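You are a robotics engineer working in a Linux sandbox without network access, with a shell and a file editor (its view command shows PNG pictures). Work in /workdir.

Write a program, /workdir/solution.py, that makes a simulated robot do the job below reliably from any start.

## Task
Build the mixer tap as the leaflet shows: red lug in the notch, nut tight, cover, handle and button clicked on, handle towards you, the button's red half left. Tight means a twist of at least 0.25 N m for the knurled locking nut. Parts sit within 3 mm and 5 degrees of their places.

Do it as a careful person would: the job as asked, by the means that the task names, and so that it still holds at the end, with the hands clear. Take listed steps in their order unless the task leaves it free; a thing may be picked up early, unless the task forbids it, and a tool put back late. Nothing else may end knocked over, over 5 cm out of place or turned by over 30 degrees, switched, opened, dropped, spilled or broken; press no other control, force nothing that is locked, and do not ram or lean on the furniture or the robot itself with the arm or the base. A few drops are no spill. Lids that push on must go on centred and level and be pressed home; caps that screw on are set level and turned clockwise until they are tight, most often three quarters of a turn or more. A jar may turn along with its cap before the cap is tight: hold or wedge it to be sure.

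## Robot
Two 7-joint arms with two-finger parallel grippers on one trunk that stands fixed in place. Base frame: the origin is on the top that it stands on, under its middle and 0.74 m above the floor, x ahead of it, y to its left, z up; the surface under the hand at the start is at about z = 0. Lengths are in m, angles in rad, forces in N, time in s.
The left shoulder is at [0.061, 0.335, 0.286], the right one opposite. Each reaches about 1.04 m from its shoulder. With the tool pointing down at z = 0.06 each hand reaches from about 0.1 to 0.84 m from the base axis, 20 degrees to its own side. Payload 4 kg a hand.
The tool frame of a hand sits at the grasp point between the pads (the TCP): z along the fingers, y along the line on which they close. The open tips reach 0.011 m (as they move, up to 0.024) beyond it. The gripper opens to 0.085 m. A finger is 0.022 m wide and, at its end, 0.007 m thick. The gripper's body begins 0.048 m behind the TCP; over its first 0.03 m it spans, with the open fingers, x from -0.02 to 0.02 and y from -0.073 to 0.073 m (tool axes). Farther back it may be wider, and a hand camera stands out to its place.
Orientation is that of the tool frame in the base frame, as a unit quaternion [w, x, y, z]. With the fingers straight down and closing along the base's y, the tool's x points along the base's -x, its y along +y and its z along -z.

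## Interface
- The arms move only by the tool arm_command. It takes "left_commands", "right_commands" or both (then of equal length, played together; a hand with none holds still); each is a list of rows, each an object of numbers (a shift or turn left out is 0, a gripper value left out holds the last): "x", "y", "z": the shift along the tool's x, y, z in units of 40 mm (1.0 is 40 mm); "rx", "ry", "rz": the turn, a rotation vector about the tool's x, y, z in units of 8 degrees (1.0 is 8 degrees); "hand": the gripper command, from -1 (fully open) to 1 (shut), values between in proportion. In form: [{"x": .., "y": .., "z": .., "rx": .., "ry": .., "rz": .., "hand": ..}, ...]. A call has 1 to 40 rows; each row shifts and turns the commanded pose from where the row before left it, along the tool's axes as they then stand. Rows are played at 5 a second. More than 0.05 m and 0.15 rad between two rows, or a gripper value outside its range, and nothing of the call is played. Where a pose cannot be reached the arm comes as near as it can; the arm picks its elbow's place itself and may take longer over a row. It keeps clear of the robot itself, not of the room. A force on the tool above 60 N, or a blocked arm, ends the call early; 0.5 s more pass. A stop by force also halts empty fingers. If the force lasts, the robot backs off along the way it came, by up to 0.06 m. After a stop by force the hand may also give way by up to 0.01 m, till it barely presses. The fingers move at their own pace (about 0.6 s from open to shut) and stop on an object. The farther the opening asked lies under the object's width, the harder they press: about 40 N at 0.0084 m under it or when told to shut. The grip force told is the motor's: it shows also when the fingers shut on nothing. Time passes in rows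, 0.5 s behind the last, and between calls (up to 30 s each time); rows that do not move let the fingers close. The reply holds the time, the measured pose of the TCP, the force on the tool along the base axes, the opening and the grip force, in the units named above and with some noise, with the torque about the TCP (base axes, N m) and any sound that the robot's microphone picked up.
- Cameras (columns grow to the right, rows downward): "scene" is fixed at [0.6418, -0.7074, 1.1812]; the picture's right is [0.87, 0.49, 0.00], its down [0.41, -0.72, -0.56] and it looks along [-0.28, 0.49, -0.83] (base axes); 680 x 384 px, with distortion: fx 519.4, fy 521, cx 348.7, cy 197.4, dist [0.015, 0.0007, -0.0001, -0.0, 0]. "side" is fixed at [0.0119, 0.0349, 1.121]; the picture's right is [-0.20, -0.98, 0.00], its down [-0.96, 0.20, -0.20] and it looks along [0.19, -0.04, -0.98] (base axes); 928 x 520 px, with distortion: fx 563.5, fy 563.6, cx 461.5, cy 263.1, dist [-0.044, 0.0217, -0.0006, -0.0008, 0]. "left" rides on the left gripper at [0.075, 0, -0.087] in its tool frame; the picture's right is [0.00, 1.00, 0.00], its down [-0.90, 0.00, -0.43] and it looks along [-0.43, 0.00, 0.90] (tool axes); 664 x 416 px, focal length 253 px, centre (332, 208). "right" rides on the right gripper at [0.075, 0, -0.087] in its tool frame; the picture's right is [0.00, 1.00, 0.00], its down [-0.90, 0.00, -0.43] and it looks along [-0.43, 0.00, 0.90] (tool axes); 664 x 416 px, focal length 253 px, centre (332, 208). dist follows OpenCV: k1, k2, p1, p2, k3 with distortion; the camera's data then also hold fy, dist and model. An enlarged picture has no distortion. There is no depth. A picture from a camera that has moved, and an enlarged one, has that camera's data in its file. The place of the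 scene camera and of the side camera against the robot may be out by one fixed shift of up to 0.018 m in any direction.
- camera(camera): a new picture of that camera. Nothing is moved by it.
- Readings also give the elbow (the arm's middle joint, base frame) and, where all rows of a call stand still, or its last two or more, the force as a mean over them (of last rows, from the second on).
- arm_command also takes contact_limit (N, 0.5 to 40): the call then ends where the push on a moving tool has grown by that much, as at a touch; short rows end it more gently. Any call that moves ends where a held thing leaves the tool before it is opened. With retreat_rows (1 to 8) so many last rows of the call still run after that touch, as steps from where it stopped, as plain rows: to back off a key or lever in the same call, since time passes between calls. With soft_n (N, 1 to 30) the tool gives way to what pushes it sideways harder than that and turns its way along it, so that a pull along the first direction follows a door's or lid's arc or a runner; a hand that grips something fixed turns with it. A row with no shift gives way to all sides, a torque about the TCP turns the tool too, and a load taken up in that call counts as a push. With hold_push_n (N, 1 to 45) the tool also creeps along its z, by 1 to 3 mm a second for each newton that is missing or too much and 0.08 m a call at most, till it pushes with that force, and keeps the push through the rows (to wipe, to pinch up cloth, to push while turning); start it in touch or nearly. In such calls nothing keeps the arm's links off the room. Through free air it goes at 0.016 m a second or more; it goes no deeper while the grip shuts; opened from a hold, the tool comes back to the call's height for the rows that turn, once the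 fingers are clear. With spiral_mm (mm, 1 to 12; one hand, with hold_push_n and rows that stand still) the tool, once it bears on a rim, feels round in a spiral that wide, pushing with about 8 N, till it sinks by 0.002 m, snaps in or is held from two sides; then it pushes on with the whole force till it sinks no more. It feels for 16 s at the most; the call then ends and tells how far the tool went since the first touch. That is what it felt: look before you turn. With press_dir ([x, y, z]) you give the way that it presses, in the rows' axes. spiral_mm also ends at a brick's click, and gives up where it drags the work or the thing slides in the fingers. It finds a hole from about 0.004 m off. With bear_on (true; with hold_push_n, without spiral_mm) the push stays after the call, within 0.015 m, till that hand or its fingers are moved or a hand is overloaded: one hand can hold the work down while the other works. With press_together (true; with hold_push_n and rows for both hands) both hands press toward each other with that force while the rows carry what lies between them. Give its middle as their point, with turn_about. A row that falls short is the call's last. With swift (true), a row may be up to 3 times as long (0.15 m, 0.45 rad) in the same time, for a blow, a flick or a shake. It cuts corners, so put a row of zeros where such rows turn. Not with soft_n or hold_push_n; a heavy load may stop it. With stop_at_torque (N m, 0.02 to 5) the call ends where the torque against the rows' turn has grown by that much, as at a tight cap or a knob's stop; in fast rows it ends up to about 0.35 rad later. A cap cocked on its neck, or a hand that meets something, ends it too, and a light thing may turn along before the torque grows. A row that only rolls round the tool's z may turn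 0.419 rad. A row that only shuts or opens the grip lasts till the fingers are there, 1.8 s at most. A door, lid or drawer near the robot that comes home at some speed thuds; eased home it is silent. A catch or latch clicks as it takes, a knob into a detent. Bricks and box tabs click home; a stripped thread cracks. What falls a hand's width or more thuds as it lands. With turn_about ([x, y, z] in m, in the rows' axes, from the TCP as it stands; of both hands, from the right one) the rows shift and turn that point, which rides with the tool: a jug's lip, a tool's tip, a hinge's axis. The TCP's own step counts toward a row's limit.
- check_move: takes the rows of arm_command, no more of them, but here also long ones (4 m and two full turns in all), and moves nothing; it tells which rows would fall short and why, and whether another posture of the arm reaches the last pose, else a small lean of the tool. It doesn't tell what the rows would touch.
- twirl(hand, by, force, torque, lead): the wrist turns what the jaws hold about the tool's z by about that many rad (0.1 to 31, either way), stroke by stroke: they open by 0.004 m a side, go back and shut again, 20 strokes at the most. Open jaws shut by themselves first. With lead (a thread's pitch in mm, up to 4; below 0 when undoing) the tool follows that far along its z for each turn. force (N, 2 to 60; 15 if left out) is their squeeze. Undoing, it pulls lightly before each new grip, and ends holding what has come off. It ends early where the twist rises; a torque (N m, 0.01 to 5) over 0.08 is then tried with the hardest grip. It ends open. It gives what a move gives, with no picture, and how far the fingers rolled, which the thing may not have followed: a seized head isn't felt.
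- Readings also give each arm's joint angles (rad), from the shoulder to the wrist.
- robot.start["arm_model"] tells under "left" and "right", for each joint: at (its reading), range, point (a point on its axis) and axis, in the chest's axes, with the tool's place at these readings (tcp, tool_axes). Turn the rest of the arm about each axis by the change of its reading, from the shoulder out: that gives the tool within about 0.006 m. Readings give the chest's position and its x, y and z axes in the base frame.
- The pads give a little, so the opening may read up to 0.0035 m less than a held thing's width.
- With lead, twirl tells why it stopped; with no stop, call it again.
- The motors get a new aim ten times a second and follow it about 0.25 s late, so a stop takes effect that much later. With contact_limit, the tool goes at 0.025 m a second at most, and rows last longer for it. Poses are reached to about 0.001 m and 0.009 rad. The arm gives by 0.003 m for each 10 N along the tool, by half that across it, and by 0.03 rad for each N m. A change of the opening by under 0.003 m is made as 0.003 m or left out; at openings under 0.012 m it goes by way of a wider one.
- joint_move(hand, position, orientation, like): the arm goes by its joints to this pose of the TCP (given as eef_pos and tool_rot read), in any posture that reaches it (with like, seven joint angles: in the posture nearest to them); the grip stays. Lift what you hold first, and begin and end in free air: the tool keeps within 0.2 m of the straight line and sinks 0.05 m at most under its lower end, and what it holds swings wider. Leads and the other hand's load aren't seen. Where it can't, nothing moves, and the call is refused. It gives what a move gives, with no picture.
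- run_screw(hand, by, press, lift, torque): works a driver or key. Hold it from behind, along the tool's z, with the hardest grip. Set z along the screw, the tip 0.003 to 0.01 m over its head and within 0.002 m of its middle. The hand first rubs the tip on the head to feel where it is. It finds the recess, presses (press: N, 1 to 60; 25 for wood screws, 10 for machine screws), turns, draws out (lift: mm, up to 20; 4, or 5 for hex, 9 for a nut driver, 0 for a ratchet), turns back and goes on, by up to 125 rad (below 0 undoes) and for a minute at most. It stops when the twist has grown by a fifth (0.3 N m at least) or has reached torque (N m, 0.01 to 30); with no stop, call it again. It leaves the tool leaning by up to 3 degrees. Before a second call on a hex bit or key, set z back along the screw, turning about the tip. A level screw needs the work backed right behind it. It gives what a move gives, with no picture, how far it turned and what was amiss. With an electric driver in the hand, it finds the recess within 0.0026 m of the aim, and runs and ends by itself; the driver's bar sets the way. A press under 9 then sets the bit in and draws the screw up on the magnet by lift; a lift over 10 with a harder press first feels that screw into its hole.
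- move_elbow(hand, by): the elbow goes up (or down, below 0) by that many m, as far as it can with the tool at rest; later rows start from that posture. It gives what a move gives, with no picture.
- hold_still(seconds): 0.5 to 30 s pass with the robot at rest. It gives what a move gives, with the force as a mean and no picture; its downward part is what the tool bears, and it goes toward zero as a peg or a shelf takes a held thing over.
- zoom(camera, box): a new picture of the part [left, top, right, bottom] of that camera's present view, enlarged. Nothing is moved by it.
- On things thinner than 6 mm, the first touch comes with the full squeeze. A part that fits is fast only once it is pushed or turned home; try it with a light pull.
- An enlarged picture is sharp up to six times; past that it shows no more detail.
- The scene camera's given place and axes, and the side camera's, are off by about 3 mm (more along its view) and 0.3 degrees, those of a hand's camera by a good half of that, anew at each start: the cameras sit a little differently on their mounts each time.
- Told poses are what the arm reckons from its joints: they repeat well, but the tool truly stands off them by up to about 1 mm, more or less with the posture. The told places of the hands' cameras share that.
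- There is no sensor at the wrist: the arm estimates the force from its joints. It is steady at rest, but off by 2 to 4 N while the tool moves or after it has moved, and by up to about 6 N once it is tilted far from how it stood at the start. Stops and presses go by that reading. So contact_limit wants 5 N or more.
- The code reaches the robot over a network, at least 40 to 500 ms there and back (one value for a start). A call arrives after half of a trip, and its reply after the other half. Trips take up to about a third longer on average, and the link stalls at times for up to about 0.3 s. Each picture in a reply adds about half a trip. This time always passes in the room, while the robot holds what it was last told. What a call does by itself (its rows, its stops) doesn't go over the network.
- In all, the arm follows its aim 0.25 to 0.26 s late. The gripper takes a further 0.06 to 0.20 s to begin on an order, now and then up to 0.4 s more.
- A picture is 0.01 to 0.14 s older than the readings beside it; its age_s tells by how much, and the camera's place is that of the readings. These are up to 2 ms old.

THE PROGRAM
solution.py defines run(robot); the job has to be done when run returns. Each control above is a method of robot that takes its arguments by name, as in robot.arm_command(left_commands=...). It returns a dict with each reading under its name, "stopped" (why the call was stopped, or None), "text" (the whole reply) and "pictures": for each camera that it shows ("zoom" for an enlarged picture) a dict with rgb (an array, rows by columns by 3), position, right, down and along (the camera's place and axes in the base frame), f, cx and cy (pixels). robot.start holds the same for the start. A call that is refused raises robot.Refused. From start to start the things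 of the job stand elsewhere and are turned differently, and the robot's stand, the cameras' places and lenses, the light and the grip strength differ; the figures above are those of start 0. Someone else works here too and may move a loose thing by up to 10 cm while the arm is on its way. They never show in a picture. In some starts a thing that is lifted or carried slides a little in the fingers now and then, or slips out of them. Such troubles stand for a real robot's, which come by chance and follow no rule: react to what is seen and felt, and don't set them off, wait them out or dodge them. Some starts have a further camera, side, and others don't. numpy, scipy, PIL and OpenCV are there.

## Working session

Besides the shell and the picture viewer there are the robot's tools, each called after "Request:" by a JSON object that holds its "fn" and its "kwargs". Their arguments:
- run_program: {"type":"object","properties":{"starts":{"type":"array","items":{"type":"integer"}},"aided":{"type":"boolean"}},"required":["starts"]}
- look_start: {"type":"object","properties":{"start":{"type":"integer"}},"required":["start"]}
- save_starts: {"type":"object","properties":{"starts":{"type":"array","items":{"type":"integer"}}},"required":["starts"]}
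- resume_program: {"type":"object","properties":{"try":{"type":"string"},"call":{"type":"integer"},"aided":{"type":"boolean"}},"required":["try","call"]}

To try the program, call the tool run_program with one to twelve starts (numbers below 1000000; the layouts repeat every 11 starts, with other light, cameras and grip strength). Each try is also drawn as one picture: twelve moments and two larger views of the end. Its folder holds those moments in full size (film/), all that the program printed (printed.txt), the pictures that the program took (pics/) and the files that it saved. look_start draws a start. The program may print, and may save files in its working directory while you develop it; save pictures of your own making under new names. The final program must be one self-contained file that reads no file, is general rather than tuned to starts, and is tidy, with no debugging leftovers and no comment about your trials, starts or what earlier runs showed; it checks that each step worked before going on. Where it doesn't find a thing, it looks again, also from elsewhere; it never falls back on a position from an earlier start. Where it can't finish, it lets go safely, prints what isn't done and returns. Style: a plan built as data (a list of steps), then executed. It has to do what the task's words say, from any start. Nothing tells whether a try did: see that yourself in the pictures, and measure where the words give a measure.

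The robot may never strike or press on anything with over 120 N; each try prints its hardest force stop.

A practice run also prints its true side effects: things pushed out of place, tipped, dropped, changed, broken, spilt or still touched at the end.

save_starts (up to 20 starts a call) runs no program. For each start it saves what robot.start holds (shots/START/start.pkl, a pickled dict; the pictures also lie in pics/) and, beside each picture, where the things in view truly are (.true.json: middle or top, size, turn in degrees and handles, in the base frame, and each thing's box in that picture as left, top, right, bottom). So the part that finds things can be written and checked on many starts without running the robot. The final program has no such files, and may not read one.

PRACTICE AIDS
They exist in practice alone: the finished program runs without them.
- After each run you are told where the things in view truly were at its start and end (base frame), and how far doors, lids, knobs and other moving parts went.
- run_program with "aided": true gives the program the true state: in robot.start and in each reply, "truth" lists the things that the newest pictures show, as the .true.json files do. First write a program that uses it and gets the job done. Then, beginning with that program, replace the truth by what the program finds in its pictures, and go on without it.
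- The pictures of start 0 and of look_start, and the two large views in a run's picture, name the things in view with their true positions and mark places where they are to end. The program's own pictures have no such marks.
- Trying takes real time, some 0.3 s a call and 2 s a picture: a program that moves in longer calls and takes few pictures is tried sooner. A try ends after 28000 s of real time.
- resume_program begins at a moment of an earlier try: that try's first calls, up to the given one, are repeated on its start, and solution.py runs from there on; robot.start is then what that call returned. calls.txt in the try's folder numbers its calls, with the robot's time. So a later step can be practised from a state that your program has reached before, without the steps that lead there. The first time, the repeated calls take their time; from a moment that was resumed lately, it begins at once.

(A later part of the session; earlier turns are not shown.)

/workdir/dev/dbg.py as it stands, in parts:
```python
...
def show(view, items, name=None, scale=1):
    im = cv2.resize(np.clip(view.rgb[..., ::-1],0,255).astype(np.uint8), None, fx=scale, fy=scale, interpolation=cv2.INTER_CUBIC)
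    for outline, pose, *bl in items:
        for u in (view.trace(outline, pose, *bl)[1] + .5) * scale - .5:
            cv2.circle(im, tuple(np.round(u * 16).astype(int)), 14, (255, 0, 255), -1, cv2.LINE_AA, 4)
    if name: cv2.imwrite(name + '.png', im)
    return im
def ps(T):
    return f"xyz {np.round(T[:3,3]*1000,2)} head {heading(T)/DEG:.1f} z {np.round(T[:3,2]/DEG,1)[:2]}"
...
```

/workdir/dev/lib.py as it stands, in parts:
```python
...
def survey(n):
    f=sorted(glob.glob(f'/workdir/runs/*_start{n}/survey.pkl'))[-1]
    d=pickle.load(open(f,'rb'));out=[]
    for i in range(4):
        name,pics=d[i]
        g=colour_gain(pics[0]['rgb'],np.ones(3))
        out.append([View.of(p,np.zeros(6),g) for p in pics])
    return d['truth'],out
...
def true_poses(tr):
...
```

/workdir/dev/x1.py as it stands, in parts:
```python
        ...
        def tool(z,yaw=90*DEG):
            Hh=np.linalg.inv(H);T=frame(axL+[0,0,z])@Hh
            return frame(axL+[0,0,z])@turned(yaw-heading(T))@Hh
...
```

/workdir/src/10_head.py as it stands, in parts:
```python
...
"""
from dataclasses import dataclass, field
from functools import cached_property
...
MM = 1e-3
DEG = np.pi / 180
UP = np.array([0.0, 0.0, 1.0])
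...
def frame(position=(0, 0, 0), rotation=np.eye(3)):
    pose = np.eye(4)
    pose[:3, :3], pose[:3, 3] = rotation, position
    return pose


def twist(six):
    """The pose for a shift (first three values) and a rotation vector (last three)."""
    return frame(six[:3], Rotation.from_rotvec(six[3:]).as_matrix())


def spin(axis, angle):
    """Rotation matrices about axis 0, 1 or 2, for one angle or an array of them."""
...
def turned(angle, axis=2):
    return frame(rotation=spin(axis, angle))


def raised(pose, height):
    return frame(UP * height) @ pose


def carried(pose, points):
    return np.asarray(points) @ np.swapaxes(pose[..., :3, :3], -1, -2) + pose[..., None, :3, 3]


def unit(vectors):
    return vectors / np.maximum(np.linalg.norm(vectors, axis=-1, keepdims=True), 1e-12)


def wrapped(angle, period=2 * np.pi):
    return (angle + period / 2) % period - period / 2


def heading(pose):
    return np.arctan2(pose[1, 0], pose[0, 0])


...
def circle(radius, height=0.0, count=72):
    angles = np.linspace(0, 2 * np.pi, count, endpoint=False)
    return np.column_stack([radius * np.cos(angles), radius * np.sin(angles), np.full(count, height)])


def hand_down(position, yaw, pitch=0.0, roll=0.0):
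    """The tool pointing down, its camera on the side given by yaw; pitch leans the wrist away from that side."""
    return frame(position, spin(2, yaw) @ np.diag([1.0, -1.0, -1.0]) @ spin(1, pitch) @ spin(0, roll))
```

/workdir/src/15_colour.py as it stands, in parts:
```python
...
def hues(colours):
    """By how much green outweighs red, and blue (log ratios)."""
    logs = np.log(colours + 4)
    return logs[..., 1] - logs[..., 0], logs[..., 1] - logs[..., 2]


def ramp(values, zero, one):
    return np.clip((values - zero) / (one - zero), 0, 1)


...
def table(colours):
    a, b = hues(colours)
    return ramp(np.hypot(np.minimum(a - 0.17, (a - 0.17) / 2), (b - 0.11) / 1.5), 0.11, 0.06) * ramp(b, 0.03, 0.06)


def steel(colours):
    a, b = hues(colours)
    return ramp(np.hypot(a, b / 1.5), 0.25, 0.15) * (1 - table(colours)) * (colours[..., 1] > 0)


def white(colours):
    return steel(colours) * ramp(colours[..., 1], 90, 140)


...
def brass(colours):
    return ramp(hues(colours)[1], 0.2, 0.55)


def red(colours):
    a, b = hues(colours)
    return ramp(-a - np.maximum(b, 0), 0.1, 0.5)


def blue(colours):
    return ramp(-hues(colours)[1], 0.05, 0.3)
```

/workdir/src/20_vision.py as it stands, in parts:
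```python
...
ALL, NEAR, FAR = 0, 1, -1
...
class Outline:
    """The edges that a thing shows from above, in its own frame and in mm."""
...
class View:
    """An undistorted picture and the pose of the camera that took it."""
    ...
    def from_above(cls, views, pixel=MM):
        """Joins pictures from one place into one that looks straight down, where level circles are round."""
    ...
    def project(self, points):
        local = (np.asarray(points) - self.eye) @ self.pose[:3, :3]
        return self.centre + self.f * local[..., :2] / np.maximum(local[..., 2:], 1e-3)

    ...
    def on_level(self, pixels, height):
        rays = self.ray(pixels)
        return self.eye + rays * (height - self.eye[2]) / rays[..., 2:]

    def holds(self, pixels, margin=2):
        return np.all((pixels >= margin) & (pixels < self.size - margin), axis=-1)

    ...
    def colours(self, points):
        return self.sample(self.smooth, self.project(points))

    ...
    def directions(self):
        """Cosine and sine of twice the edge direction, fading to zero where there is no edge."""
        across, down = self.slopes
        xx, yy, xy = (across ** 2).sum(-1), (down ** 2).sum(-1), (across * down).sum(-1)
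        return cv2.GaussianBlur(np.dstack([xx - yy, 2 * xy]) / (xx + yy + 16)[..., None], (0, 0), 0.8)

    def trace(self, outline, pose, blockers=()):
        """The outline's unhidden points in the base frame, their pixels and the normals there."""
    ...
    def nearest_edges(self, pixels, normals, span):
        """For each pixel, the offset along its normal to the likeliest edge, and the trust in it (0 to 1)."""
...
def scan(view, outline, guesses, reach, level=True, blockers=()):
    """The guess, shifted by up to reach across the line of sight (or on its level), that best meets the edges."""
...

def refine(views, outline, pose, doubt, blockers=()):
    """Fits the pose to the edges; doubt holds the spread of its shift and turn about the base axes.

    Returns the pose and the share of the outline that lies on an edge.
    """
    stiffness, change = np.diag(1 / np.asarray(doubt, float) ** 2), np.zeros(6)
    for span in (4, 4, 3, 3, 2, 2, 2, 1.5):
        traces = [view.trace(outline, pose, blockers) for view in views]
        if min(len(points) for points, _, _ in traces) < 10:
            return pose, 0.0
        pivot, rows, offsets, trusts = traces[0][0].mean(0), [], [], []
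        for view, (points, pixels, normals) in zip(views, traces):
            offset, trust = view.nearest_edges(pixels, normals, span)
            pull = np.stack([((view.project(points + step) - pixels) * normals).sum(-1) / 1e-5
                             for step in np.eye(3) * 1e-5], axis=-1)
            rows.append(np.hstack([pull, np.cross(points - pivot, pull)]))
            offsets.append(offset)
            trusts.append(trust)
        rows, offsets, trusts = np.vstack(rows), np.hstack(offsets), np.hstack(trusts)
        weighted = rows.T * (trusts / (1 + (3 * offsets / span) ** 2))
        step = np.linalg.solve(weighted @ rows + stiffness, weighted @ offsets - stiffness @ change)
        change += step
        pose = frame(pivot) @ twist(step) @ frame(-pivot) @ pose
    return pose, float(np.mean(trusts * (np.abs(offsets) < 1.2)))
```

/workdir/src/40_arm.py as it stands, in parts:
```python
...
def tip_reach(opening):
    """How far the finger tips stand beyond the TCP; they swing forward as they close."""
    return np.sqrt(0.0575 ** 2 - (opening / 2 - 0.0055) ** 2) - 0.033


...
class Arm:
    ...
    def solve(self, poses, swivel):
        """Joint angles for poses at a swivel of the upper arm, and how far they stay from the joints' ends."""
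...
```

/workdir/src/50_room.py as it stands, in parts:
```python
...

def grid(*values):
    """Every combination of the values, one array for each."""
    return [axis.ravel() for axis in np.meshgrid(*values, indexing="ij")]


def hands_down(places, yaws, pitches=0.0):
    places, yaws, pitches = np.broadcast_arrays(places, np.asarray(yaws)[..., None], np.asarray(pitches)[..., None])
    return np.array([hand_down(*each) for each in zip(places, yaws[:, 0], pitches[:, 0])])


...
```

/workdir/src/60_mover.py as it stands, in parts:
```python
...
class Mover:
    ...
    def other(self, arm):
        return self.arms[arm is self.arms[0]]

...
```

View /workdir/my/m.png

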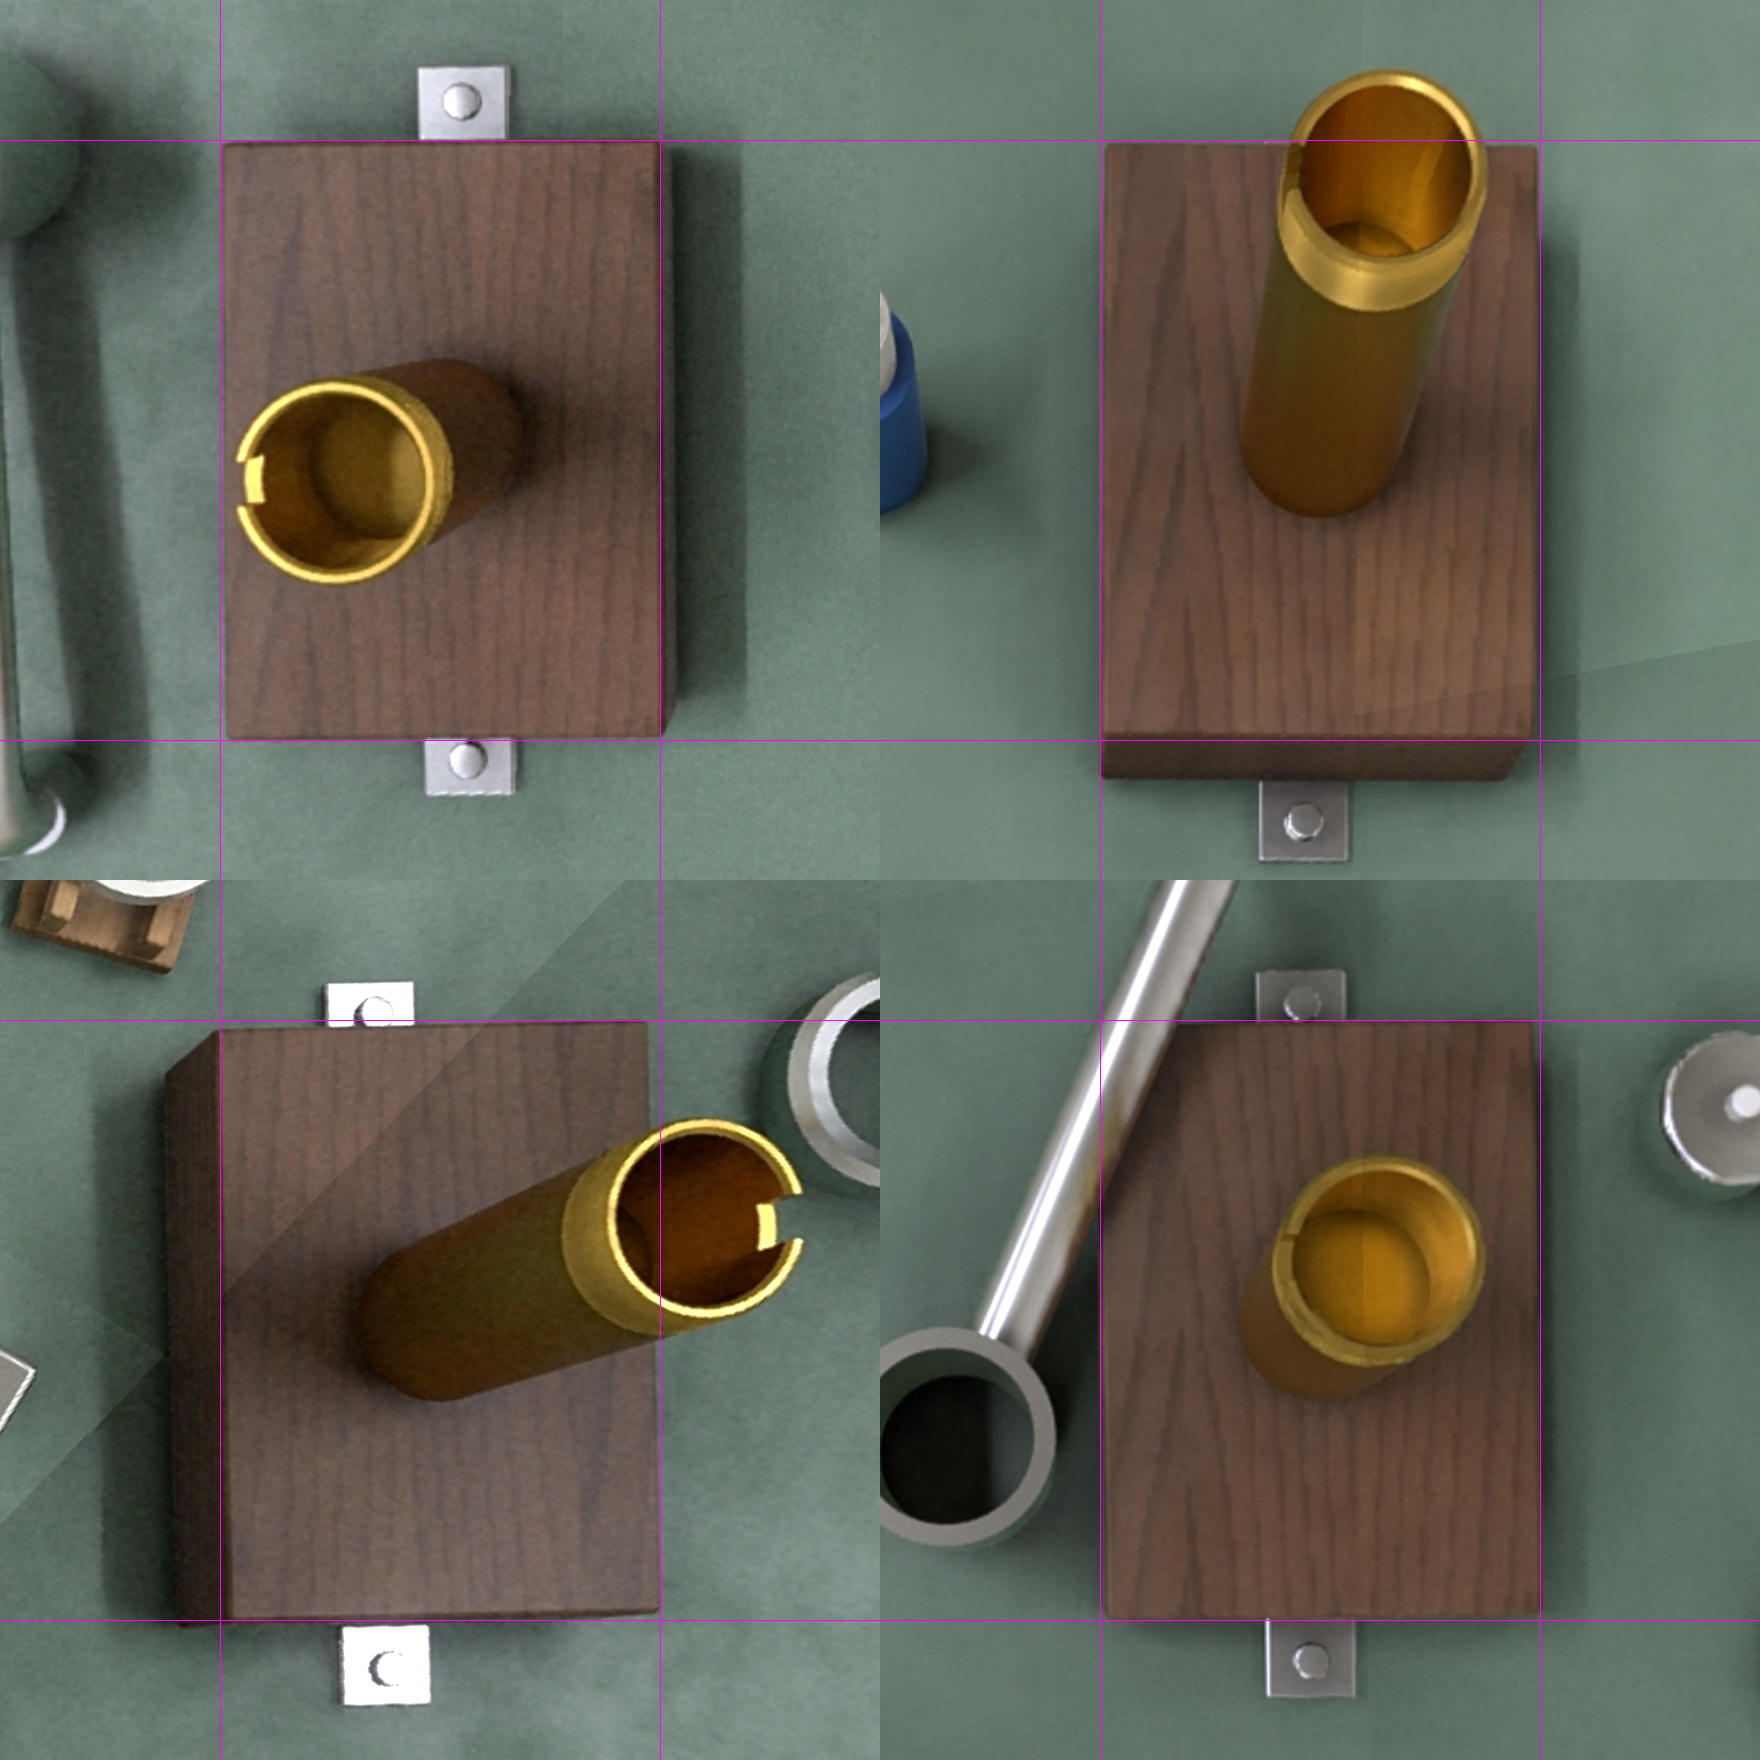

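```bash
cd /workdir; cat > src/30_parts.py <<'E'
# ---------------------------------------------------------------- the parts

def ring(radius, height):
    return circle(radius, height, 24)


def bar(start, end):
    return np.linspace(start, end, 24)


def mirrored(start, end):
    """A line and its mirror image on the part's other side."""
    return (start, end), (np.multiply(start, (1, -1, 1)), np.multiply(end, (1, -1, 1)))


def rectangle(x, y, height):
    """The sides of a level rectangle, short of its corners."""
    return (*mirrored((-0.85 * x, y, height), (0.85 * x, y, height)),
            *(((end, -0.85 * y, height), (end, 0.85 * y, height)) for end in (x, -x)))


def sectors(middles, reach):
    return tuple(middle + turn for middle in middles for turn in range(-reach, reach + 1, 15))


@dataclass(frozen=True)
class Grip:
    """A way to hold a part; lengths are in mm, angles in degrees."""
    width: float
    tips: float                         # height of the fingers' lowest corner in the part's frame
    turns: tuple = tuple(range(0, 360, 15))
    lean: float = 24
    offset: float = 0                   # of the TCP from the part's axis, along the line of closing
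    play: float = 16                    # how much wider the fingers come and go
    felt: bool = False                  # the tips first touch what the part lies on

    def poses(self):
        """Tool poses in the part's frame, and the lean of each."""
        turns, leans = grid(np.array(self.turns) * DEG, np.array([0, -1, 1, -2, 2, -3, 3]) / 3 * self.lean * DEG)
        back = frame((0, self.offset * MM, -tip_reach(self.width * MM)))
        return np.array([hand_down(UP * (self.tips + 11 * abs(np.sin(lean))) * MM, turn, lean) @ back
                         for turn, lean in zip(turns, leans)]), leans


@dataclass(frozen=True, eq=False)
class Kind:
    """How one sort of part looks and is held when it lies in one way; lengths are in mm and in its own frame."""
    name: str
    radius: float
    height: float
    outline: Outline
    paints: tuple                       # colour tests, each with the points at which it holds
    grip: Grip = None
    marks: tuple = ()                   # paints that tell which way the part is turned
    limb: tuple = ()                    # balls that cover what stands out from the round body
    rise: float = 0                     # of its origin above the table
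    tip: float = 0                      # degrees by which its x dips
    ground: tuple = ()                  # paints of what it lies on

    @property
    def top(self):
        return np.array([0, 0, self.outline.circles[0][1] * MM])

    @property
    def stance(self):
        return frame(UP * self.rise * MM, spin(1, self.tip * DEG))

    @property
    def limb_balls(self):
        return np.reshape(self.limb, (-1, 4)) * MM


def on_rest(kind, grip):
    """The thin ring as it lies on the rest's two rails, its x along them."""
    return replace(kind, rise=14, grip=grip, ground=(
        (brass, ring(8, -5)), (table, np.vstack([bar((-30, y, -14), (30, y, -14)) for y in (-36, 36)]))))


BLOCK = Outline(lines=rectangle(54.5, 74.5, 30))
BODY = Kind("tap body", 20.6, 118,
            Outline(((19.45, 118, ALL), (18.1, 118, ALL), (17.1, 117, ALL), (20.45, 116.4, ALL), (20.6, 106, NEAR))),
            ((brass, ring(18.8, 118)), (brass, ring(9, 118))))
GASKET = Kind("gasket", 28, 4, Outline(((28, 4, ALL), (22.3, 4, ALL), (21.05, 2.8, ALL), (28, 0, NEAR))),
              ((black, ring(25, 4)),), Grip(9, 0.4, lean=6, offset=23, play=8, felt=True),
              ground=((table, ring(8, 0)),))
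PLINTH = Kind("plinth ring", 29, 13, Outline(((26, 13, ALL), (21.1, 13, ALL), (29, 10.1, ALL))),
              ((steel, ring(23.5, 13)),), Grip(58, 1.2), ground=((table, ring(6, 13)),))
SLIDE = Kind("slide ring", 26, 4.5, Outline(((26, 4.5, ALL), (22.3, 4.5, ALL), (21.05, 3.3, ALL), (26, 0, NEAR))),
             ((white, ring(24, 4.5)),), Grip(52, 0.3, lean=6, felt=True), ground=((table, ring(8, 0)),))
SPOUT = Kind("spout", 26, 50, Outline(((26, 50, ALL), (21.1, 50, ALL)), rods=((9, (50, 0, 31), (130, 0, 54.5)),)),
             ((steel, ring(23.5, 50)),), Grip(52, 20, sectors((0, 180), 30), lean=30),
             marks=((steel, bar((45, 0, 33), (130, 0, 57))),),
             limb=(*np.linspace((40, 0, 28, 10), (160, 0, 63, 10), 8), (169, 0, 56, 10), (169, 0, 41, 10)),
             rise=0.5, tip=1)
CARTRIDGE = Kind("cartridge", 16.5, 72,
                 Outline(((12, 54.5, ALL), (16.5, 40, NEAR), (12.2, 40, NEAR)),
                         ((16.5, (0, 0, 3), (0, 0, 39)), (12.1, (0, 0, 41), (0, 0, 54))), rectangle(4.4, 4.4, 72)),
                 ((white, ring(9, 55)), (blue, ring(14.5, 40))), Grip(9, 56.5, sectors((0, 90, 180, 270), 0), lean=36),
                 marks=((red, bar((18.2, -3.5, 40), (18.2, 3.5, 40))),))
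NUT = Kind("nut", 24.8, 15, Outline(((23.8, 15, ALL), (13, 15, ALL), (24.8, 14, ALL))),
           ((brass, ring(18.5, 15)),), Grip(49.6, 2.5, lean=30), ground=((lambda c: 1 - brass(c), ring(5, 15)),))
DOME = Kind("dome cover", 28.8, 24.5, Outline(((26.5, 20.5, ALL), (13.4, 24.5, ALL))),
            ((steel, ring(19, 23.5)),), Grip(57.6, 2.5))
HANDLE = Kind("handle", 20, 34, Outline(((19.5, 26, ALL), (3.9, 33, ALL)), lines=mirrored((28, 7, 27), (82, 7, 34))),
              ((steel, ring(12, 27)), (white, ring(1.5, 34))), Grip(40, 5, sectors((0, 180), 30), lean=30),
              marks=((steel, bar((28, 0, 27), (82, 0, 34))),), limb=tuple(np.linspace((28, 0, 22, 9), (82, 0, 29, 9), 5)))
BUTTON = Kind("button", 10, 11.3, Outline(((8.25, 11.3, ALL), (10, 9.3, ALL)), lines=(((0, -7, 11.3), (0, 7, 11.3)),)),
              ((lambda c: red(c) + blue(c), ring(5, 11.3)),), Grip(20, 1.5),
              marks=((red, bar((3, -6, 11.3), (3, 6, 11.3))), (blue, bar((-3, -6, 11.3), (-3, 6, 11.3)))))
KINDS = (BODY, GASKET, on_rest(GASKET, GASKET.grip), PLINTH, SLIDE, on_rest(SLIDE, Grip(52, -6, sectors((0, 180), 15))),
         SPOUT, replace(SPOUT, rise=5.4, tip=12.3), CARTRIDGE, NUT, DOME, HANDLE, BUTTON)


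# ---------------------------------------------------------------- finding the parts in pictures

@dataclass
class Sighting:
    kind: Kind
    pose: np.ndarray
    score: float
    eye: np.ndarray

    @property
    def top(self):
        return carried(self.pose, self.kind.top)[0]

    def miss(self, points):
        """By how much the line of sight misses the nearest of the points."""
        return np.linalg.norm(np.cross(points - self.eye, unit(self.top - self.eye)), axis=-1).min()


def painted(view, paints, poses):
    """How well the picture's colours agree with the paints, from 0 to 1, for a pose or an array of poses."""
    return np.prod([test(view.colours(carried(poses, points * MM))).mean(-1) for test, points in paints], axis=0)


def turns_of(view, kind, pose, paints):
    """The pose turned about the vertical in the ways that suit the paints; a mark out of sight faces away."""
    pivot, angles = carried(pose, kind.top)[0], np.arange(0, 360, 3) * DEG
    poses = np.array([frame(pivot) @ turned(angle) @ frame(-pivot) @ pose for angle in angles])
    agreement = painted(view, paints, poses)
    if agreement.max() < 0.15:
        agreement = poses[:, :2, 0] @ unit((pivot - view.eye)[:2])
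    best = np.argsort(-agreement)[:24]
    return poses[best[agreement[best] >= 0.85 * agreement.max()]]


def lying(view, kind, guess, reach):
    """Fits a part that lies within reach of the guess, turned any way."""
    pose = scan(view, Outline(kind.outline.circles), [guess], reach)
    if kind.marks:
        pose = scan(view, kind.outline, turns_of(view, kind, pose, kind.marks), 2 * MM)
    elif kind.rise:
        along = turns_of(view, kind, pose, kind.ground)
        angle = np.angle(np.sum((along[:, 0, 0] + 1j * along[:, 1, 0]) ** 2)) / 2
        pose = pose @ turned(wrapped(angle - heading(pose), np.pi))
    rocking = 0.02 if kind.tip else 1e-4
    pose, quality = refine(view, kind.outline, pose, (3 * MM, 3 * MM, 0.3 * MM, rocking, rocking, 0.05))
    paints = kind.paints + kind.ground + (kind.marks if kind.limb else ())
    return Sighting(kind, pose, quality * painted(view, paints, pose), view.eye)


def round_spots(view, kind, count=5):
    """Poses at which a view from above shows circles as large as the kind's first two, with table around them."""
    top = carried(kind.stance, kind.top)[0]
    scale = view.f / (view.eye[2] - top[2]) * MM
    radii = [radius * scale for radius, _, side in kind.outline.circles[:2] if side == ALL]
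    half = int(max(radii)) + 3
    across, down = np.meshgrid(*[np.arange(-half, half + 1.0)] * 2)
    distance, angle = np.hypot(across, down), np.arctan2(down, across)
    band = sum(np.exp(-0.5 * (distance - radius) ** 2) for radius in radii)
    response = sum(cv2.filter2D(view.directions[..., axis], -1, band * wave(2 * angle) / band.sum())
                   for axis, wave in enumerate((np.cos, np.sin)))
    response *= ramp(cv2.blur(view.bare, (220, 220)), 0.03, 0.15)
    for _ in range(count):
        _, strength, _, pixel = cv2.minMaxLoc(response)
        if strength > 0.1:
            yield frame(view.on_level(pixel, top[2]) - top) @ kind.stance
        cv2.circle(response, pixel, 12, 0, -1)


def sightings(view, names):
    found = [lying(view, kind, guess, 2 * MM) for kind in KINDS if kind.name in names
             for guess in round_spots(view, kind)]
    return [sighting for sighting in found if sighting.score > 0.2]


def agreed(found, names):
    """At most one sighting for each entry of names: those that most views agree on, no two on the same spot."""
    groups = []
    for sighting in sorted(found, key=lambda each: -each.score):
        group = next((group for group in groups if group[0].kind is sighting.kind
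                      and np.linalg.norm(group[0].top - sighting.top) < 14 * MM), None)
        if group is None:
            groups.append([sighting])
        elif all(other.eye is not sighting.eye for other in group):
            group.append(sighting)
    names, chosen = list(names), []
    for group in sorted(groups, key=lambda group: -sum(each.score ** 2 for each in group)):
        best = group[0]
        if best.kind.name in names and best.score > 0.35 and all(best.miss(other.top) > 18 * MM for other in chosen):
            names.remove(best.kind.name)
            chosen.append(best)
    return chosen


def gripped(view, kind, expected, tool):
    """Fits a part between the fingers: it may have slid along their pads, or turned on them."""
    pivot, axes = tool[:3, 3], tool[:3, :3]
    guesses = [frame(pivot + unit(pivot - view.eye) * depth * MM) @ twist(np.append([0, 0, 0], axes[:, 1] * lean * DEG))
               @ frame(-pivot) @ expected for depth in (0, -2, 2, -4, 4, -7, 7) for lean in (0, -4, 4, -9, 9)]
    pose = scan(view, Outline(kind.outline.circles), guesses, 8 * MM, level=False)
    if kind.marks:
        pose = scan(view, kind.outline, [pose @ turned(angle * DEG) for angle in range(-16, 17, 2)], MM, level=False)
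    return refine(view, kind.outline, pose, (2 * MM, 2 * MM, 2 * MM, 0.01, 0.03, 0.03), axes=axes)


def seated(view, kind, expected, reach):
    """Fits a part on the tap's axis, up to reach above its place."""
    top = carried(expected, kind.top)[0]
    tube = [np.vstack([circle(20.5 * MM, top[2]), circle(20.5 * MM, BODY.height * MM)]) + top * [1, 1, 0]]
    blockers = tube if top[2] < 0.11 else ()
    guesses = [raised(expected, height) for height in np.arange(-3 * MM, reach, 1.5 * MM)]
    pose = scan(view, Outline(kind.outline.circles), guesses, 0.7 * MM, blockers=blockers)
    if kind.marks:
        pose = scan(view, kind.outline, turns_of(view, kind, pose, kind.marks), 0.5 * MM, blockers=blockers)
    return refine(view, kind.outline, pose, (0.3 * MM, 0.3 * MM, 2 * MM, 0.01, 0.01, 0.05), blockers)
E
python3 - <<'E'
s=open('/workdir/src/20_vision.py').read()
s=s[:s.index("def refine(")]+'''def refine(view, outline, pose, doubt, blockers=(), axes=np.eye(3)):
    """Fits the pose to the edges; doubt holds the spread of its shift along the axes and of its turn about them.

    Returns the pose and the share of the outline that lies on an edge.
    """
    both = np.kron(np.eye(2), axes)
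    stiffness, change = both @ np.diag(1 / np.asarray(doubt, float) ** 2) @ both.T, np.zeros(6)
    for span in (4, 4, 3, 3, 2, 2, 2, 1.5):
        points, pixels, normals = view.trace(outline, pose, blockers)
        if len(points) < 10:
            return pose, 0.0
        offsets, trust = view.nearest_edges(pixels, normals, span)
        pivot = points.mean(0)
        pull = np.stack([((view.project(points + step) - pixels) * normals).sum(-1) / 1e-5
                         for step in np.eye(3) * 1e-5], axis=-1)
        rows = np.hstack([pull, np.cross(points - pivot, pull)])
        weighted = rows.T * (trust / (1 + (3 * offsets / span) ** 2))
        step = np.linalg.solve(weighted @ rows + stiffness, weighted @ offsets - stiffness @ change)
        change += step
        pose = frame(pivot) @ twist(step) @ frame(-pivot) @ pose
    return pose, float(np.mean(trust * (np.abs(offsets) < 1.2)))


'''
open('/workdir/src/20_vision.py','w').write(s)
s=open('/workdir/src/10_head.py').read()
s=s.replace("from dataclasses import dataclass, field","from dataclasses import dataclass, replace")
s=s.replace("    return np.asarray(points) @ np.swapaxes","    return np.atleast_2d(points) @ np.swapaxes")
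s+='''def grid(*values):
    """Every combination of the values, one array for each."""
    return [axis.ravel() for axis in np.meshgrid(*values, indexing="ij")]


'''
open('/workdir/src/10_head.py','w').write(s)
s=open('/workdir/src/50_room.py').read()
a=s.index("def grid(");b=s.index("def hands_down(")
s=s[:a]+s[b:]
open('/workdir/src/50_room.py','w').write(s)
E
cat > dev/t7.py <<'E'
exec(open('/workdir/dev/lib.py').read())
names=[k.name for k in (BODY,GASKET,PLINTH,SLIDE,SLIDE,SPOUT,CARTRIDGE,NUT,DOME,HANDLE,BUTTON)]
for n in map(int,sys.argv[1:]):
    tr,vs=survey(n);T=true_poses(tr);S=[];t0=time.time()
    for v in vs: S+=sightings(View.from_above(v),names)
    A=agreed(S,names);line=f'{n} dt {time.time()-t0:.0f} '
    for s in A:
        c=[(np.linalg.norm(P[:3,3]-s.pose[:3,3]),wrapped(heading(s.pose)-heading(P),np.pi if s.kind.rise==14 else 2*np.pi)) for k,P in T if k.name==s.kind.name]
        if c:
            d,h=min(c);line+=f"{s.kind.name[:4]} {s.score:.2f} {d*1000:.0f}"+(f" h{h/DEG:.0f}" if s.kind.marks or s.kind.rise else '')+(' !!!' if d>0.01 else '')+' | '
    miss=list(names)
    for s in A: miss.remove(s.kind.name)
    F=[s for s in S if all(np.linalg.norm(s.top-a.top)>0.02 or a.kind.name!=s.kind.name for a in A)]
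    print(line,'MISSING',miss,'\n      false:',[(s.kind.name[:4],s.kind.rise,round(float(s.score),2)) for s in sorted(F,key=lambda s:-s.score)[:5]])
E
python3 dev/t7.py 0 1 2 3 4 5 > my/a.txt & python3 dev/t7.py 6 7 8 9 10 > my/b.txt; wait; cat my/a.txt my/b.txt
```

```text
0 dt 10 spou 0.98 8 h0 | nut 0.96 2 | dome 0.98 1 | butt 0.79 6 h-1 | cart 0.63 2 h4 | hand 0.91 0 h0 | plin 0.81 4 |  MISSING ['gasket', 'slide ring', 'slide ring'] 
      false: [('slid', 0, 0.66), ('dome', 0, 0.41), ('spou', 0.5, 0.38), ('dome', 0, 0.38), ('dome', 0, 0.32)]
1 dt 10 nut 0.88 2 | dome 0.98 1 | hand 0.93 2 h-0 | spou 0.92 3 h0 | cart 0.60 2 h-3 | butt 0.77 1 h-5 |  MISSING ['gasket', 'plinth ring', 'slide ring', 'slide ring'] 
      false: [('spou', 0.5, 0.58), ('spou', 0.5, 0.48), ('spou', 5.4, 0.44), ('spou', 5.4, 0.43), ('spou', 5.4, 0.41)]
2 dt 10 hand 0.95 0 h0 | plin 0.86 0 | dome 0.98 1 | butt 0.76 1 h1 | cart 0.53 0 h1 | spou 0.79 1 h-3 | nut 0.87 0 |  MISSING ['gasket', 'slide ring', 'slide ring'] 
      false: [('spou', 0.5, 0.53), ('plin', 0, 0.5), ('gask', 0, 0.47), ('dome', 0, 0.45), ('slid', 0, 0.43)]
3 dt 9 spou 0.97 2 h-0 | plin 0.84 1 | dome 0.98 1 | nut 0.86 1 | butt 0.77 3 h-2 | hand 0.95 4 h0 | cart 0.63 1 h-0 | slid 0.35 1 h0 |  MISSING ['gasket', 'slide ring'] 
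      false: [('plin', 0, 0.54), ('gask', 0, 0.53), ('slid', 0, 0.49), ('slid', 0, 0.47), ('spou', 0.5, 0.46)]
4 dt 9 spou 0.94 4 h0 | nut 0.89 3 | hand 0.93 2 h-0 | dome 0.98 2 | butt 0.71 3 h0 | cart 0.55 3 h-1 | plin 0.50 2 |  MISSING ['gasket', 'slide ring', 'slide ring'] 
      false: [('spou', 0.5, 0.48), ('spou', 0.5, 0.41), ('spou', 0.5, 0.4), ('spou', 0.5, 0.4), ('spou', 5.4, 0.4)]
5 dt 9 hand 0.96 1 h0 | nut 0.91 4 | butt 0.81 1 h-0 | dome 0.98 4 | plin 0.79 3 | spou 0.70 1 h-4 | cart 0.50 1 h-1 |  MISSING ['gasket', 'slide ring', 'slide ring'] 
      false: [('plin', 0, 0.49), ('spou', 0.5, 0.45), ('dome', 0, 0.41), ('dome', 0, 0.4), ('slid', 0, 0.39)]
6 dt 10 hand 0.95 2 h-0 | plin 0.85 4 | nut 0.96 4 | butt 0.79 5 h1 | spou 0.96 2 h-0 | dome 0.98 3 | cart 0.49 2 h-2 |  MISSING ['gasket', 'slide ring', 'slide ring'] 
      false: [('slid', 0, 0.46), ('gask', 0, 0.45), ('dome', 0, 0.4), ('dome', 0, 0.39), ('dome', 0, 0.38)]
7 dt 9 hand 0.95 3 h0 | dome 0.97 1 | plin 0.85 1 | butt 0.82 3 h4 | nut 0.96 2 | spou 0.64 3 h-7 | cart 0.46 2 h-7 |  MISSING ['gasket', 'slide ring', 'slide ring'] 
      false: [('slid', 0, 0.74), ('gask', 0, 0.65), ('dome', 0, 0.39), ('dome', 0, 0.38), ('spou', 0.5, 0.37)]
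8 dt 10 hand 0.92 6 h-0 | nut 0.97 3 | plin 0.84 3 | dome 0.98 4 | spou 0.93 1 h0 | butt 0.78 3 h1 | cart 0.52 2 h2 |  MISSING ['gasket', 'slide ring', 'slide ring'] 
      false: [('slid', 0, 0.59), ('spou', 0.5, 0.49), ('spou', 0.5, 0.47), ('gask', 0, 0.43), ('spou', 0.5, 0.42)]
9 dt 9 nut 0.95 3 | butt 0.79 3 h2 | dome 0.98 3 | hand 0.95 3 h-0 | plin 0.85 4 | spou 0.86 1 h-0 | cart 0.51 1 h-3 |  MISSING ['gasket', 'slide ring', 'slide ring'] 
      false: [('slid', 0, 0.61), ('spou', 0.5, 0.44), ('spou', 0.5, 0.41), ('dome', 0, 0.4), ('dome', 0, 0.39)]
10 dt 10 dome 0.97 3 | hand 0.94 0 h-0 | spou 0.92 5 h0 | plin 0.87 6 | butt 0.77 3 h2 |  MISSING ['gasket', 'slide ring', 'slide ring', 'cartridge', 'nut'] 
      false: [('slid', 0, 0.61), ('plin', 0, 0.43), ('spou', 0.5, 0.39), ('spou', 0.5, 0.39), ('dome', 0, 0.36)]
```

```bash
cd /workdir; cat > dev/t8.py <<'E'
exec(open('/workdir/dev/lib.py').read())
ims=[]
for n,nm in ((0,'slide'),(7,'gasket'),(1,'plinth'),(10,'cart'),(10,'nut')):
    tr,vs=survey(n);T=true_poses(tr)
    k,P=[x for x in T if x[0].name.startswith(nm)][0]
    k=[K for K in KINDS if K.name==k.name and abs(K.rise-P[2,3]*1000)<3][0]
    row=[]
    for v in vs:
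        w=View.from_above(v);u=w.project(carried(P,k.top)[0])
        if not w.holds(u,20): row.append(np.zeros((300,300,3),np.uint8));continue
        s=lying(w,k,P,0.008)
        print(n,nm,round(s.score,2),ps(s.pose),[round(float(painted(w,(p,),s.pose)),2) for p in k.paints+k.ground],'blur',cv2.blur(w.bare,(220,220))[int(u[1]),int(u[0])].round(2))
        row.append(cv2.resize(cv2.getRectSubPix(show(w,[]),(150,150),tuple(map(float,u))),(300,300)))
    ims.append(np.hstack(row))
cv2.imwrite('my/m.png',np.vstack(ims))
E
python3 dev/t8.py
```

```text
0 slide 0.3 xyz [280.19 193.45  14.03] head 75.5 z [-0. -0.] [1.0, 0.4, 1.0] blur 0.73
0 slide 0.24 xyz [280.32 193.61  14.04] head 81.5 z [ 0. -0.] [1.0, 0.31, 1.0] blur 0.71
0 slide 0.28 xyz [282.42 195.6   14.03] head 78.5 z [-0.  0.] [1.0, 0.37, 1.0] blur 0.74
0 slide 0.25 xyz [278.4  187.41  14.04] head 76.5 z [0. 0.] [1.0, 0.33, 1.0] blur 0.72
7 gasket 0.13 xyz [405.81 308.09  13.97] head 60.5 z [0. 0.] [1.0, 0.18, 1.0] blur 0.78
7 gasket 0.0 xyz [405.86 306.76  13.99] head 77.0 z [0. 0.] [0.38, 0.06, 0.5] blur 0.17
7 gasket 0.27 xyz [405.38 311.47  14.05] head 54.5 z [-0.  0.] [1.0, 0.39, 0.99] blur 0.78
7 gasket 0.25 xyz [406.42 308.29  14.06] head 63.7 z [-0. -0.] [1.0, 0.34, 1.0] blur 0.53
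1 plinth 0.0 xyz [ 83.46 199.7    0.  ] head 46.0 z [-0.  0.] [0.12, 0.0] blur 0.26
1 plinth 0.76 xyz [ 78.45 201.82  -0.03] head 46.0 z [-0.  0.] [1.0, 0.96] blur 0.69
1 plinth 0.0 xyz [ 83.09 203.49   0.  ] head 46.0 z [ 0. -0.] [0.24, 0.07] blur 0.3
1 plinth 0.0 xyz [ 76.18 200.42  -0.01] head 46.0 z [-0. -0.] [1.0, 0.0] blur 0.55
10 cart 0.0 xyz [ 76.27 440.47   0.01] head 120.0 z [-0. -0.] [0.0, 0.02] blur 0.35
10 cart 0.05 xyz [ 75.86 447.59  -0.03] head 168.1 z [ 0. -0.] [0.17, 0.56] blur 0.57
10 nut 0.0 xyz [ 45.2 229.8  -0. ] head -66.0 z [0. 0.] [0.0, 1.0] blur 0.24
10 nut 0.35 xyz [ 52.37 225.54  -0.01] head -66.0 z [0. 0.] [1.0, 0.42] blur 0.63
10 nut 0.0 xyz [ 62.25 231.68  -0.01] head -66.0 z [0. 0.] [0.0, 1.0] blur 0.29
10 nut 0.04 xyz [ 51.9  223.87  -0.04] head -66.0 z [-0. -0.] [0.07, 0.53] blur 0.62
```

View /workdir/my/m.png

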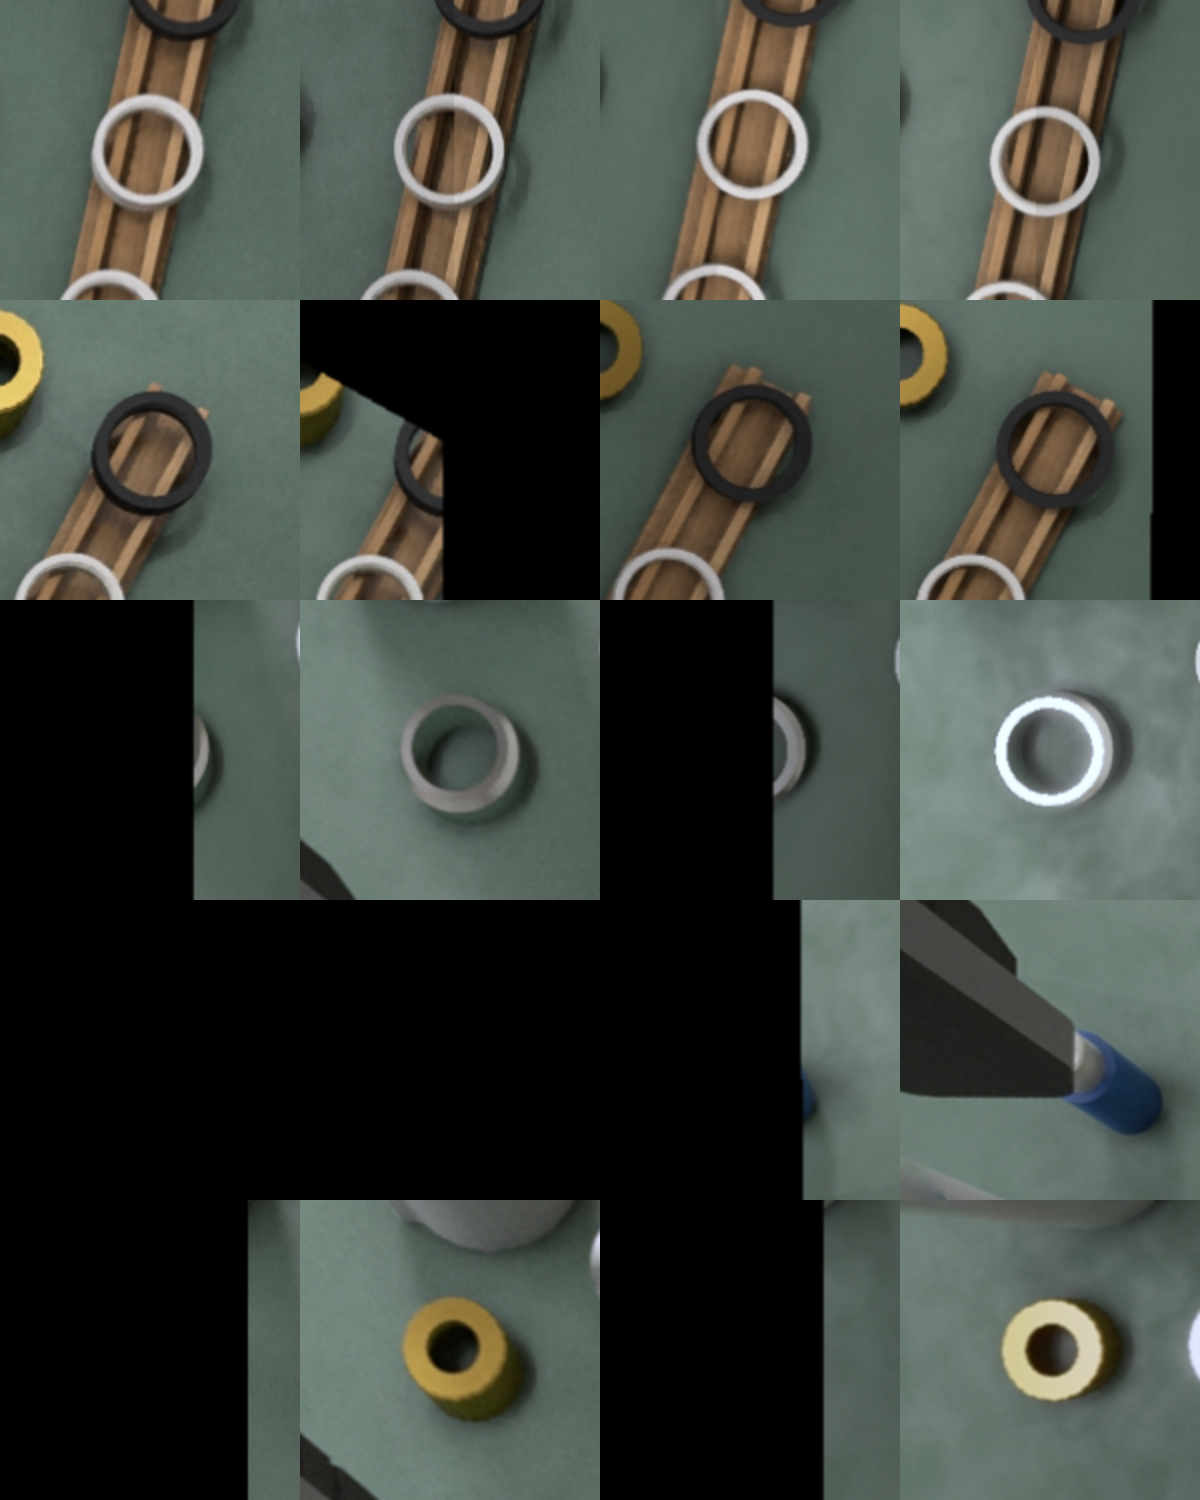

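```bash
cd /workdir; python3 - <<'E'
s=open('/workdir/src/15_colour.py').read()
s=s.replace('''    return ramp(hues(colours)[1], 0.2, 0.55)
''','''    a, b = hues(colours)
    return ramp(b, 0.06, 0.2) * ramp(a, 0.12, 0.04)


def wood(colours):
    a, b = hues(colours)
    return ramp(b, 0.04, 0.14) * ramp(a, -0.03, -0.15)


def no_wood(colours):
    return 1 - wood(colours)
''')
open('/workdir/src/15_colour.py','w').write(s)
s=open('/workdir/src/30_parts.py').read()
s=s.replace('''    return replace(kind, rise=14, grip=grip, ground=(
        (brass, ring(8, -5)), (table, np.vstack([bar((-30, y, -14), (30, y, -14)) for y in (-36, 36)]))))
''','''    rails = (*mirrored((-14, 11, 0), (14, 11, 0)), *mirrored((-9, 16, 0), (9, 16, 0)))
    beside = np.vstack([bar((-32, y, -14), (32, y, -14)) for y in (-30, 30)])
    return replace(kind, rise=14, grip=grip, outline=replace(kind.outline, lines=rails),
                   ground=((wood, ring(8, 0)), (no_wood, beside)))
''')
s=s.replace("ground=((table, ring(8, 0)),)","ground=((no_wood, ring(8, 4)),)").replace("ground=((table, ring(6, 13)),)","ground=((no_wood, ring(8, 13)),)")
s=s.replace(", ground=((lambda c: 1 - brass(c), ring(5, 15)),))",")")
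a=s.index("    if kind.marks:\n        pose = scan(view, kind.outline, turns_of(view, kind, pose, kind.marks), 2 * MM)");b=s.index("    rocking")
s=s[:a]+'''    if kind.marks or kind.rise:
        pose = scan(view, kind.outline, turns_of(view, kind, pose, kind.marks or kind.ground), 2 * MM)
'''+s[b:]
s=s.replace("def round_spots(view, kind, count=5)","def round_spots(view, kind, count=7)").replace("if strength > 0.1:","if strength > 0.15:")
s=s.replace("np.argsort(-agreement)[:24]","np.argsort(-agreement)[:30]")
open('/workdir/src/30_parts.py','w').write(s)
E
python3 dev/t7.py 0 1 2 3 4 5 > my/a.txt & python3 dev/t7.py 6 7 8 9 10 > my/b.txt; wait; cat my/a.txt my/b.txt
```

```text
0 dt 15 nut 0.97 7 | spou 0.98 8 h0 | slid 0.80 3 h1 | slid 0.80 1 h1 | gask 0.76 1 h1 | dome 0.98 1 | hand 0.91 0 h0 | butt 0.79 6 h-1 | cart 0.63 2 h4 | plin 0.81 4 |  MISSING [] 
      false: [('nut', 0, 0.66), ('slid', 0, 0.66), ('nut', 0, 0.6), ('nut', 0, 0.57), ('tap ', 0, 0.5)]
1 dt 15 nut 0.92 3 | slid 0.85 2 h-1 | slid 0.84 1 h0 | spou 0.92 3 h0 | dome 0.98 1 | gask 0.82 1 h0 | hand 0.93 2 h-0 | plin 0.86 1 | cart 0.60 2 h-3 | butt 0.77 1 h-5 |  MISSING [] 
      false: [('slid', 0, 0.71), ('nut', 0, 0.6), ('spou', 0.5, 0.58), ('nut', 0, 0.56), ('spou', 0.5, 0.48)]
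2 dt 14 hand 0.95 0 h0 | plin 0.86 0 | gask 0.81 0 h-0 | slid 0.77 0 h2 | slid 0.77 1 h1 | dome 0.98 1 | nut 0.91 0 | butt 0.76 1 h1 | cart 0.53 0 h1 | spou 0.79 1 h-3 |  MISSING [] 
      false: [('nut', 0, 0.57), ('nut', 0, 0.53), ('tap ', 0, 0.53), ('spou', 0.5, 0.53), ('plin', 0, 0.5)]
3 dt 15 spou 0.97 2 h-0 | plin 0.84 1 | gask 0.82 2 h-0 | nut 0.86 1 | slid 0.78 3 h1 | slid 0.80 1 h-1 | dome 0.98 1 | butt 0.77 3 h-2 | hand 0.95 4 h0 | cart 0.63 1 h-0 |  MISSING [] 
      false: [('nut', 0, 0.6), ('nut', 0, 0.58), ('plin', 0, 0.55), ('gask', 0, 0.53), ('plin', 0, 0.51)]
4 dt 15 spou 0.94 4 h0 | nut 0.89 3 | slid 0.80 2 h-0 | gask 0.82 2 h1 | slid 0.78 3 h2 | hand 0.93 2 h-0 | dome 0.98 2 | butt 0.71 3 h0 | plin 0.77 2 | cart 0.55 3 h-1 |  MISSING [] 
      false: [('nut', 0, 0.6), ('nut', 0, 0.59), ('nut', 0, 0.54), ('slid', 0, 0.5), ('spou', 0.5, 0.48)]
5 dt 15 hand 0.96 1 h0 | nut 0.91 4 | plin 0.87 3 | slid 0.84 3 h-0 | gask 0.79 4 h1 | slid 0.83 3 h1 | butt 0.81 1 h-0 | dome 0.98 4 | spou 0.70 1 h-4 | cart 0.50 1 h-1 |  MISSING [] 
      false: [('slid', 0, 0.69), ('slid', 0, 0.65), ('nut', 0, 0.62), ('nut', 0, 0.58), ('plin', 0, 0.5)]
6 dt 15 nut 0.96 4 | hand 0.95 2 h-0 | plin 0.85 4 | slid 0.81 3 h2 | gask 0.79 3 h1 | butt 0.79 5 h1 | spou 0.96 2 h-0 | slid 0.70 2 h1 | dome 0.98 3 | cart 0.49 2 h-2 |  MISSING [] 
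      false: [('nut', 0, 0.7), ('nut', 0, 0.56), ('nut', 0, 0.51), ('plin', 0, 0.5), ('slid', 0, 0.46)]
7 dt 15 hand 0.95 3 h0 | plin 0.86 2 | dome 0.97 1 | slid 0.86 2 h0 | slid 0.86 2 h1 | nut 0.96 2 | butt 0.82 3 h4 | gask 0.80 2 h1 | spou 0.81 2 h1 | cart 0.46 2 h-7 |  MISSING [] 
      false: [('slid', 0, 0.74), ('gask', 0, 0.65), ('nut', 0, 0.65), ('nut', 0, 0.59), ('tap ', 0, 0.46)]
8 dt 15 nut 0.97 1 | hand 0.92 6 h-0 | slid 0.83 1 h-0 | gask 0.84 2 h0 | slid 0.81 4 h-0 | plin 0.84 3 | dome 0.98 4 | spou 0.93 1 h0 | butt 0.78 3 h1 | cart 0.53 4 h-6 |  MISSING [] 
      false: [('nut', 0, 0.67), ('nut', 0, 0.6), ('slid', 0, 0.59), ('nut', 0, 0.57), ('spou', 0.5, 0.49)]
9 dt 15 nut 0.95 3 | plin 0.86 1 | gask 0.81 2 h2 | slid 0.78 2 h-3 | slid 0.80 2 h-1 | butt 0.79 3 h2 | dome 0.98 3 | hand 0.95 3 h-0 | spou 0.86 1 h-0 | cart 0.51 1 h-3 |  MISSING [] 
      false: [('slid', 0, 0.74), ('nut', 0, 0.67), ('nut', 0, 0.64), ('nut', 0, 0.62), ('slid', 0, 0.61)]
10 dt 15 dome 0.97 3 | hand 0.94 0 h-0 | spou 0.92 5 h0 | plin 0.87 6 | butt 0.77 3 h2 | gask 0.83 1 h-1 | nut 0.82 2 | slid 0.83 2 h-1 | slid 0.81 1 h0 |  MISSING ['cartridge'] 
      false: [('nut', 0, 0.62), ('slid', 0, 0.61), ('nut', 0, 0.6), ('nut', 0, 0.53), ('nut', 0, 0.51)]
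```

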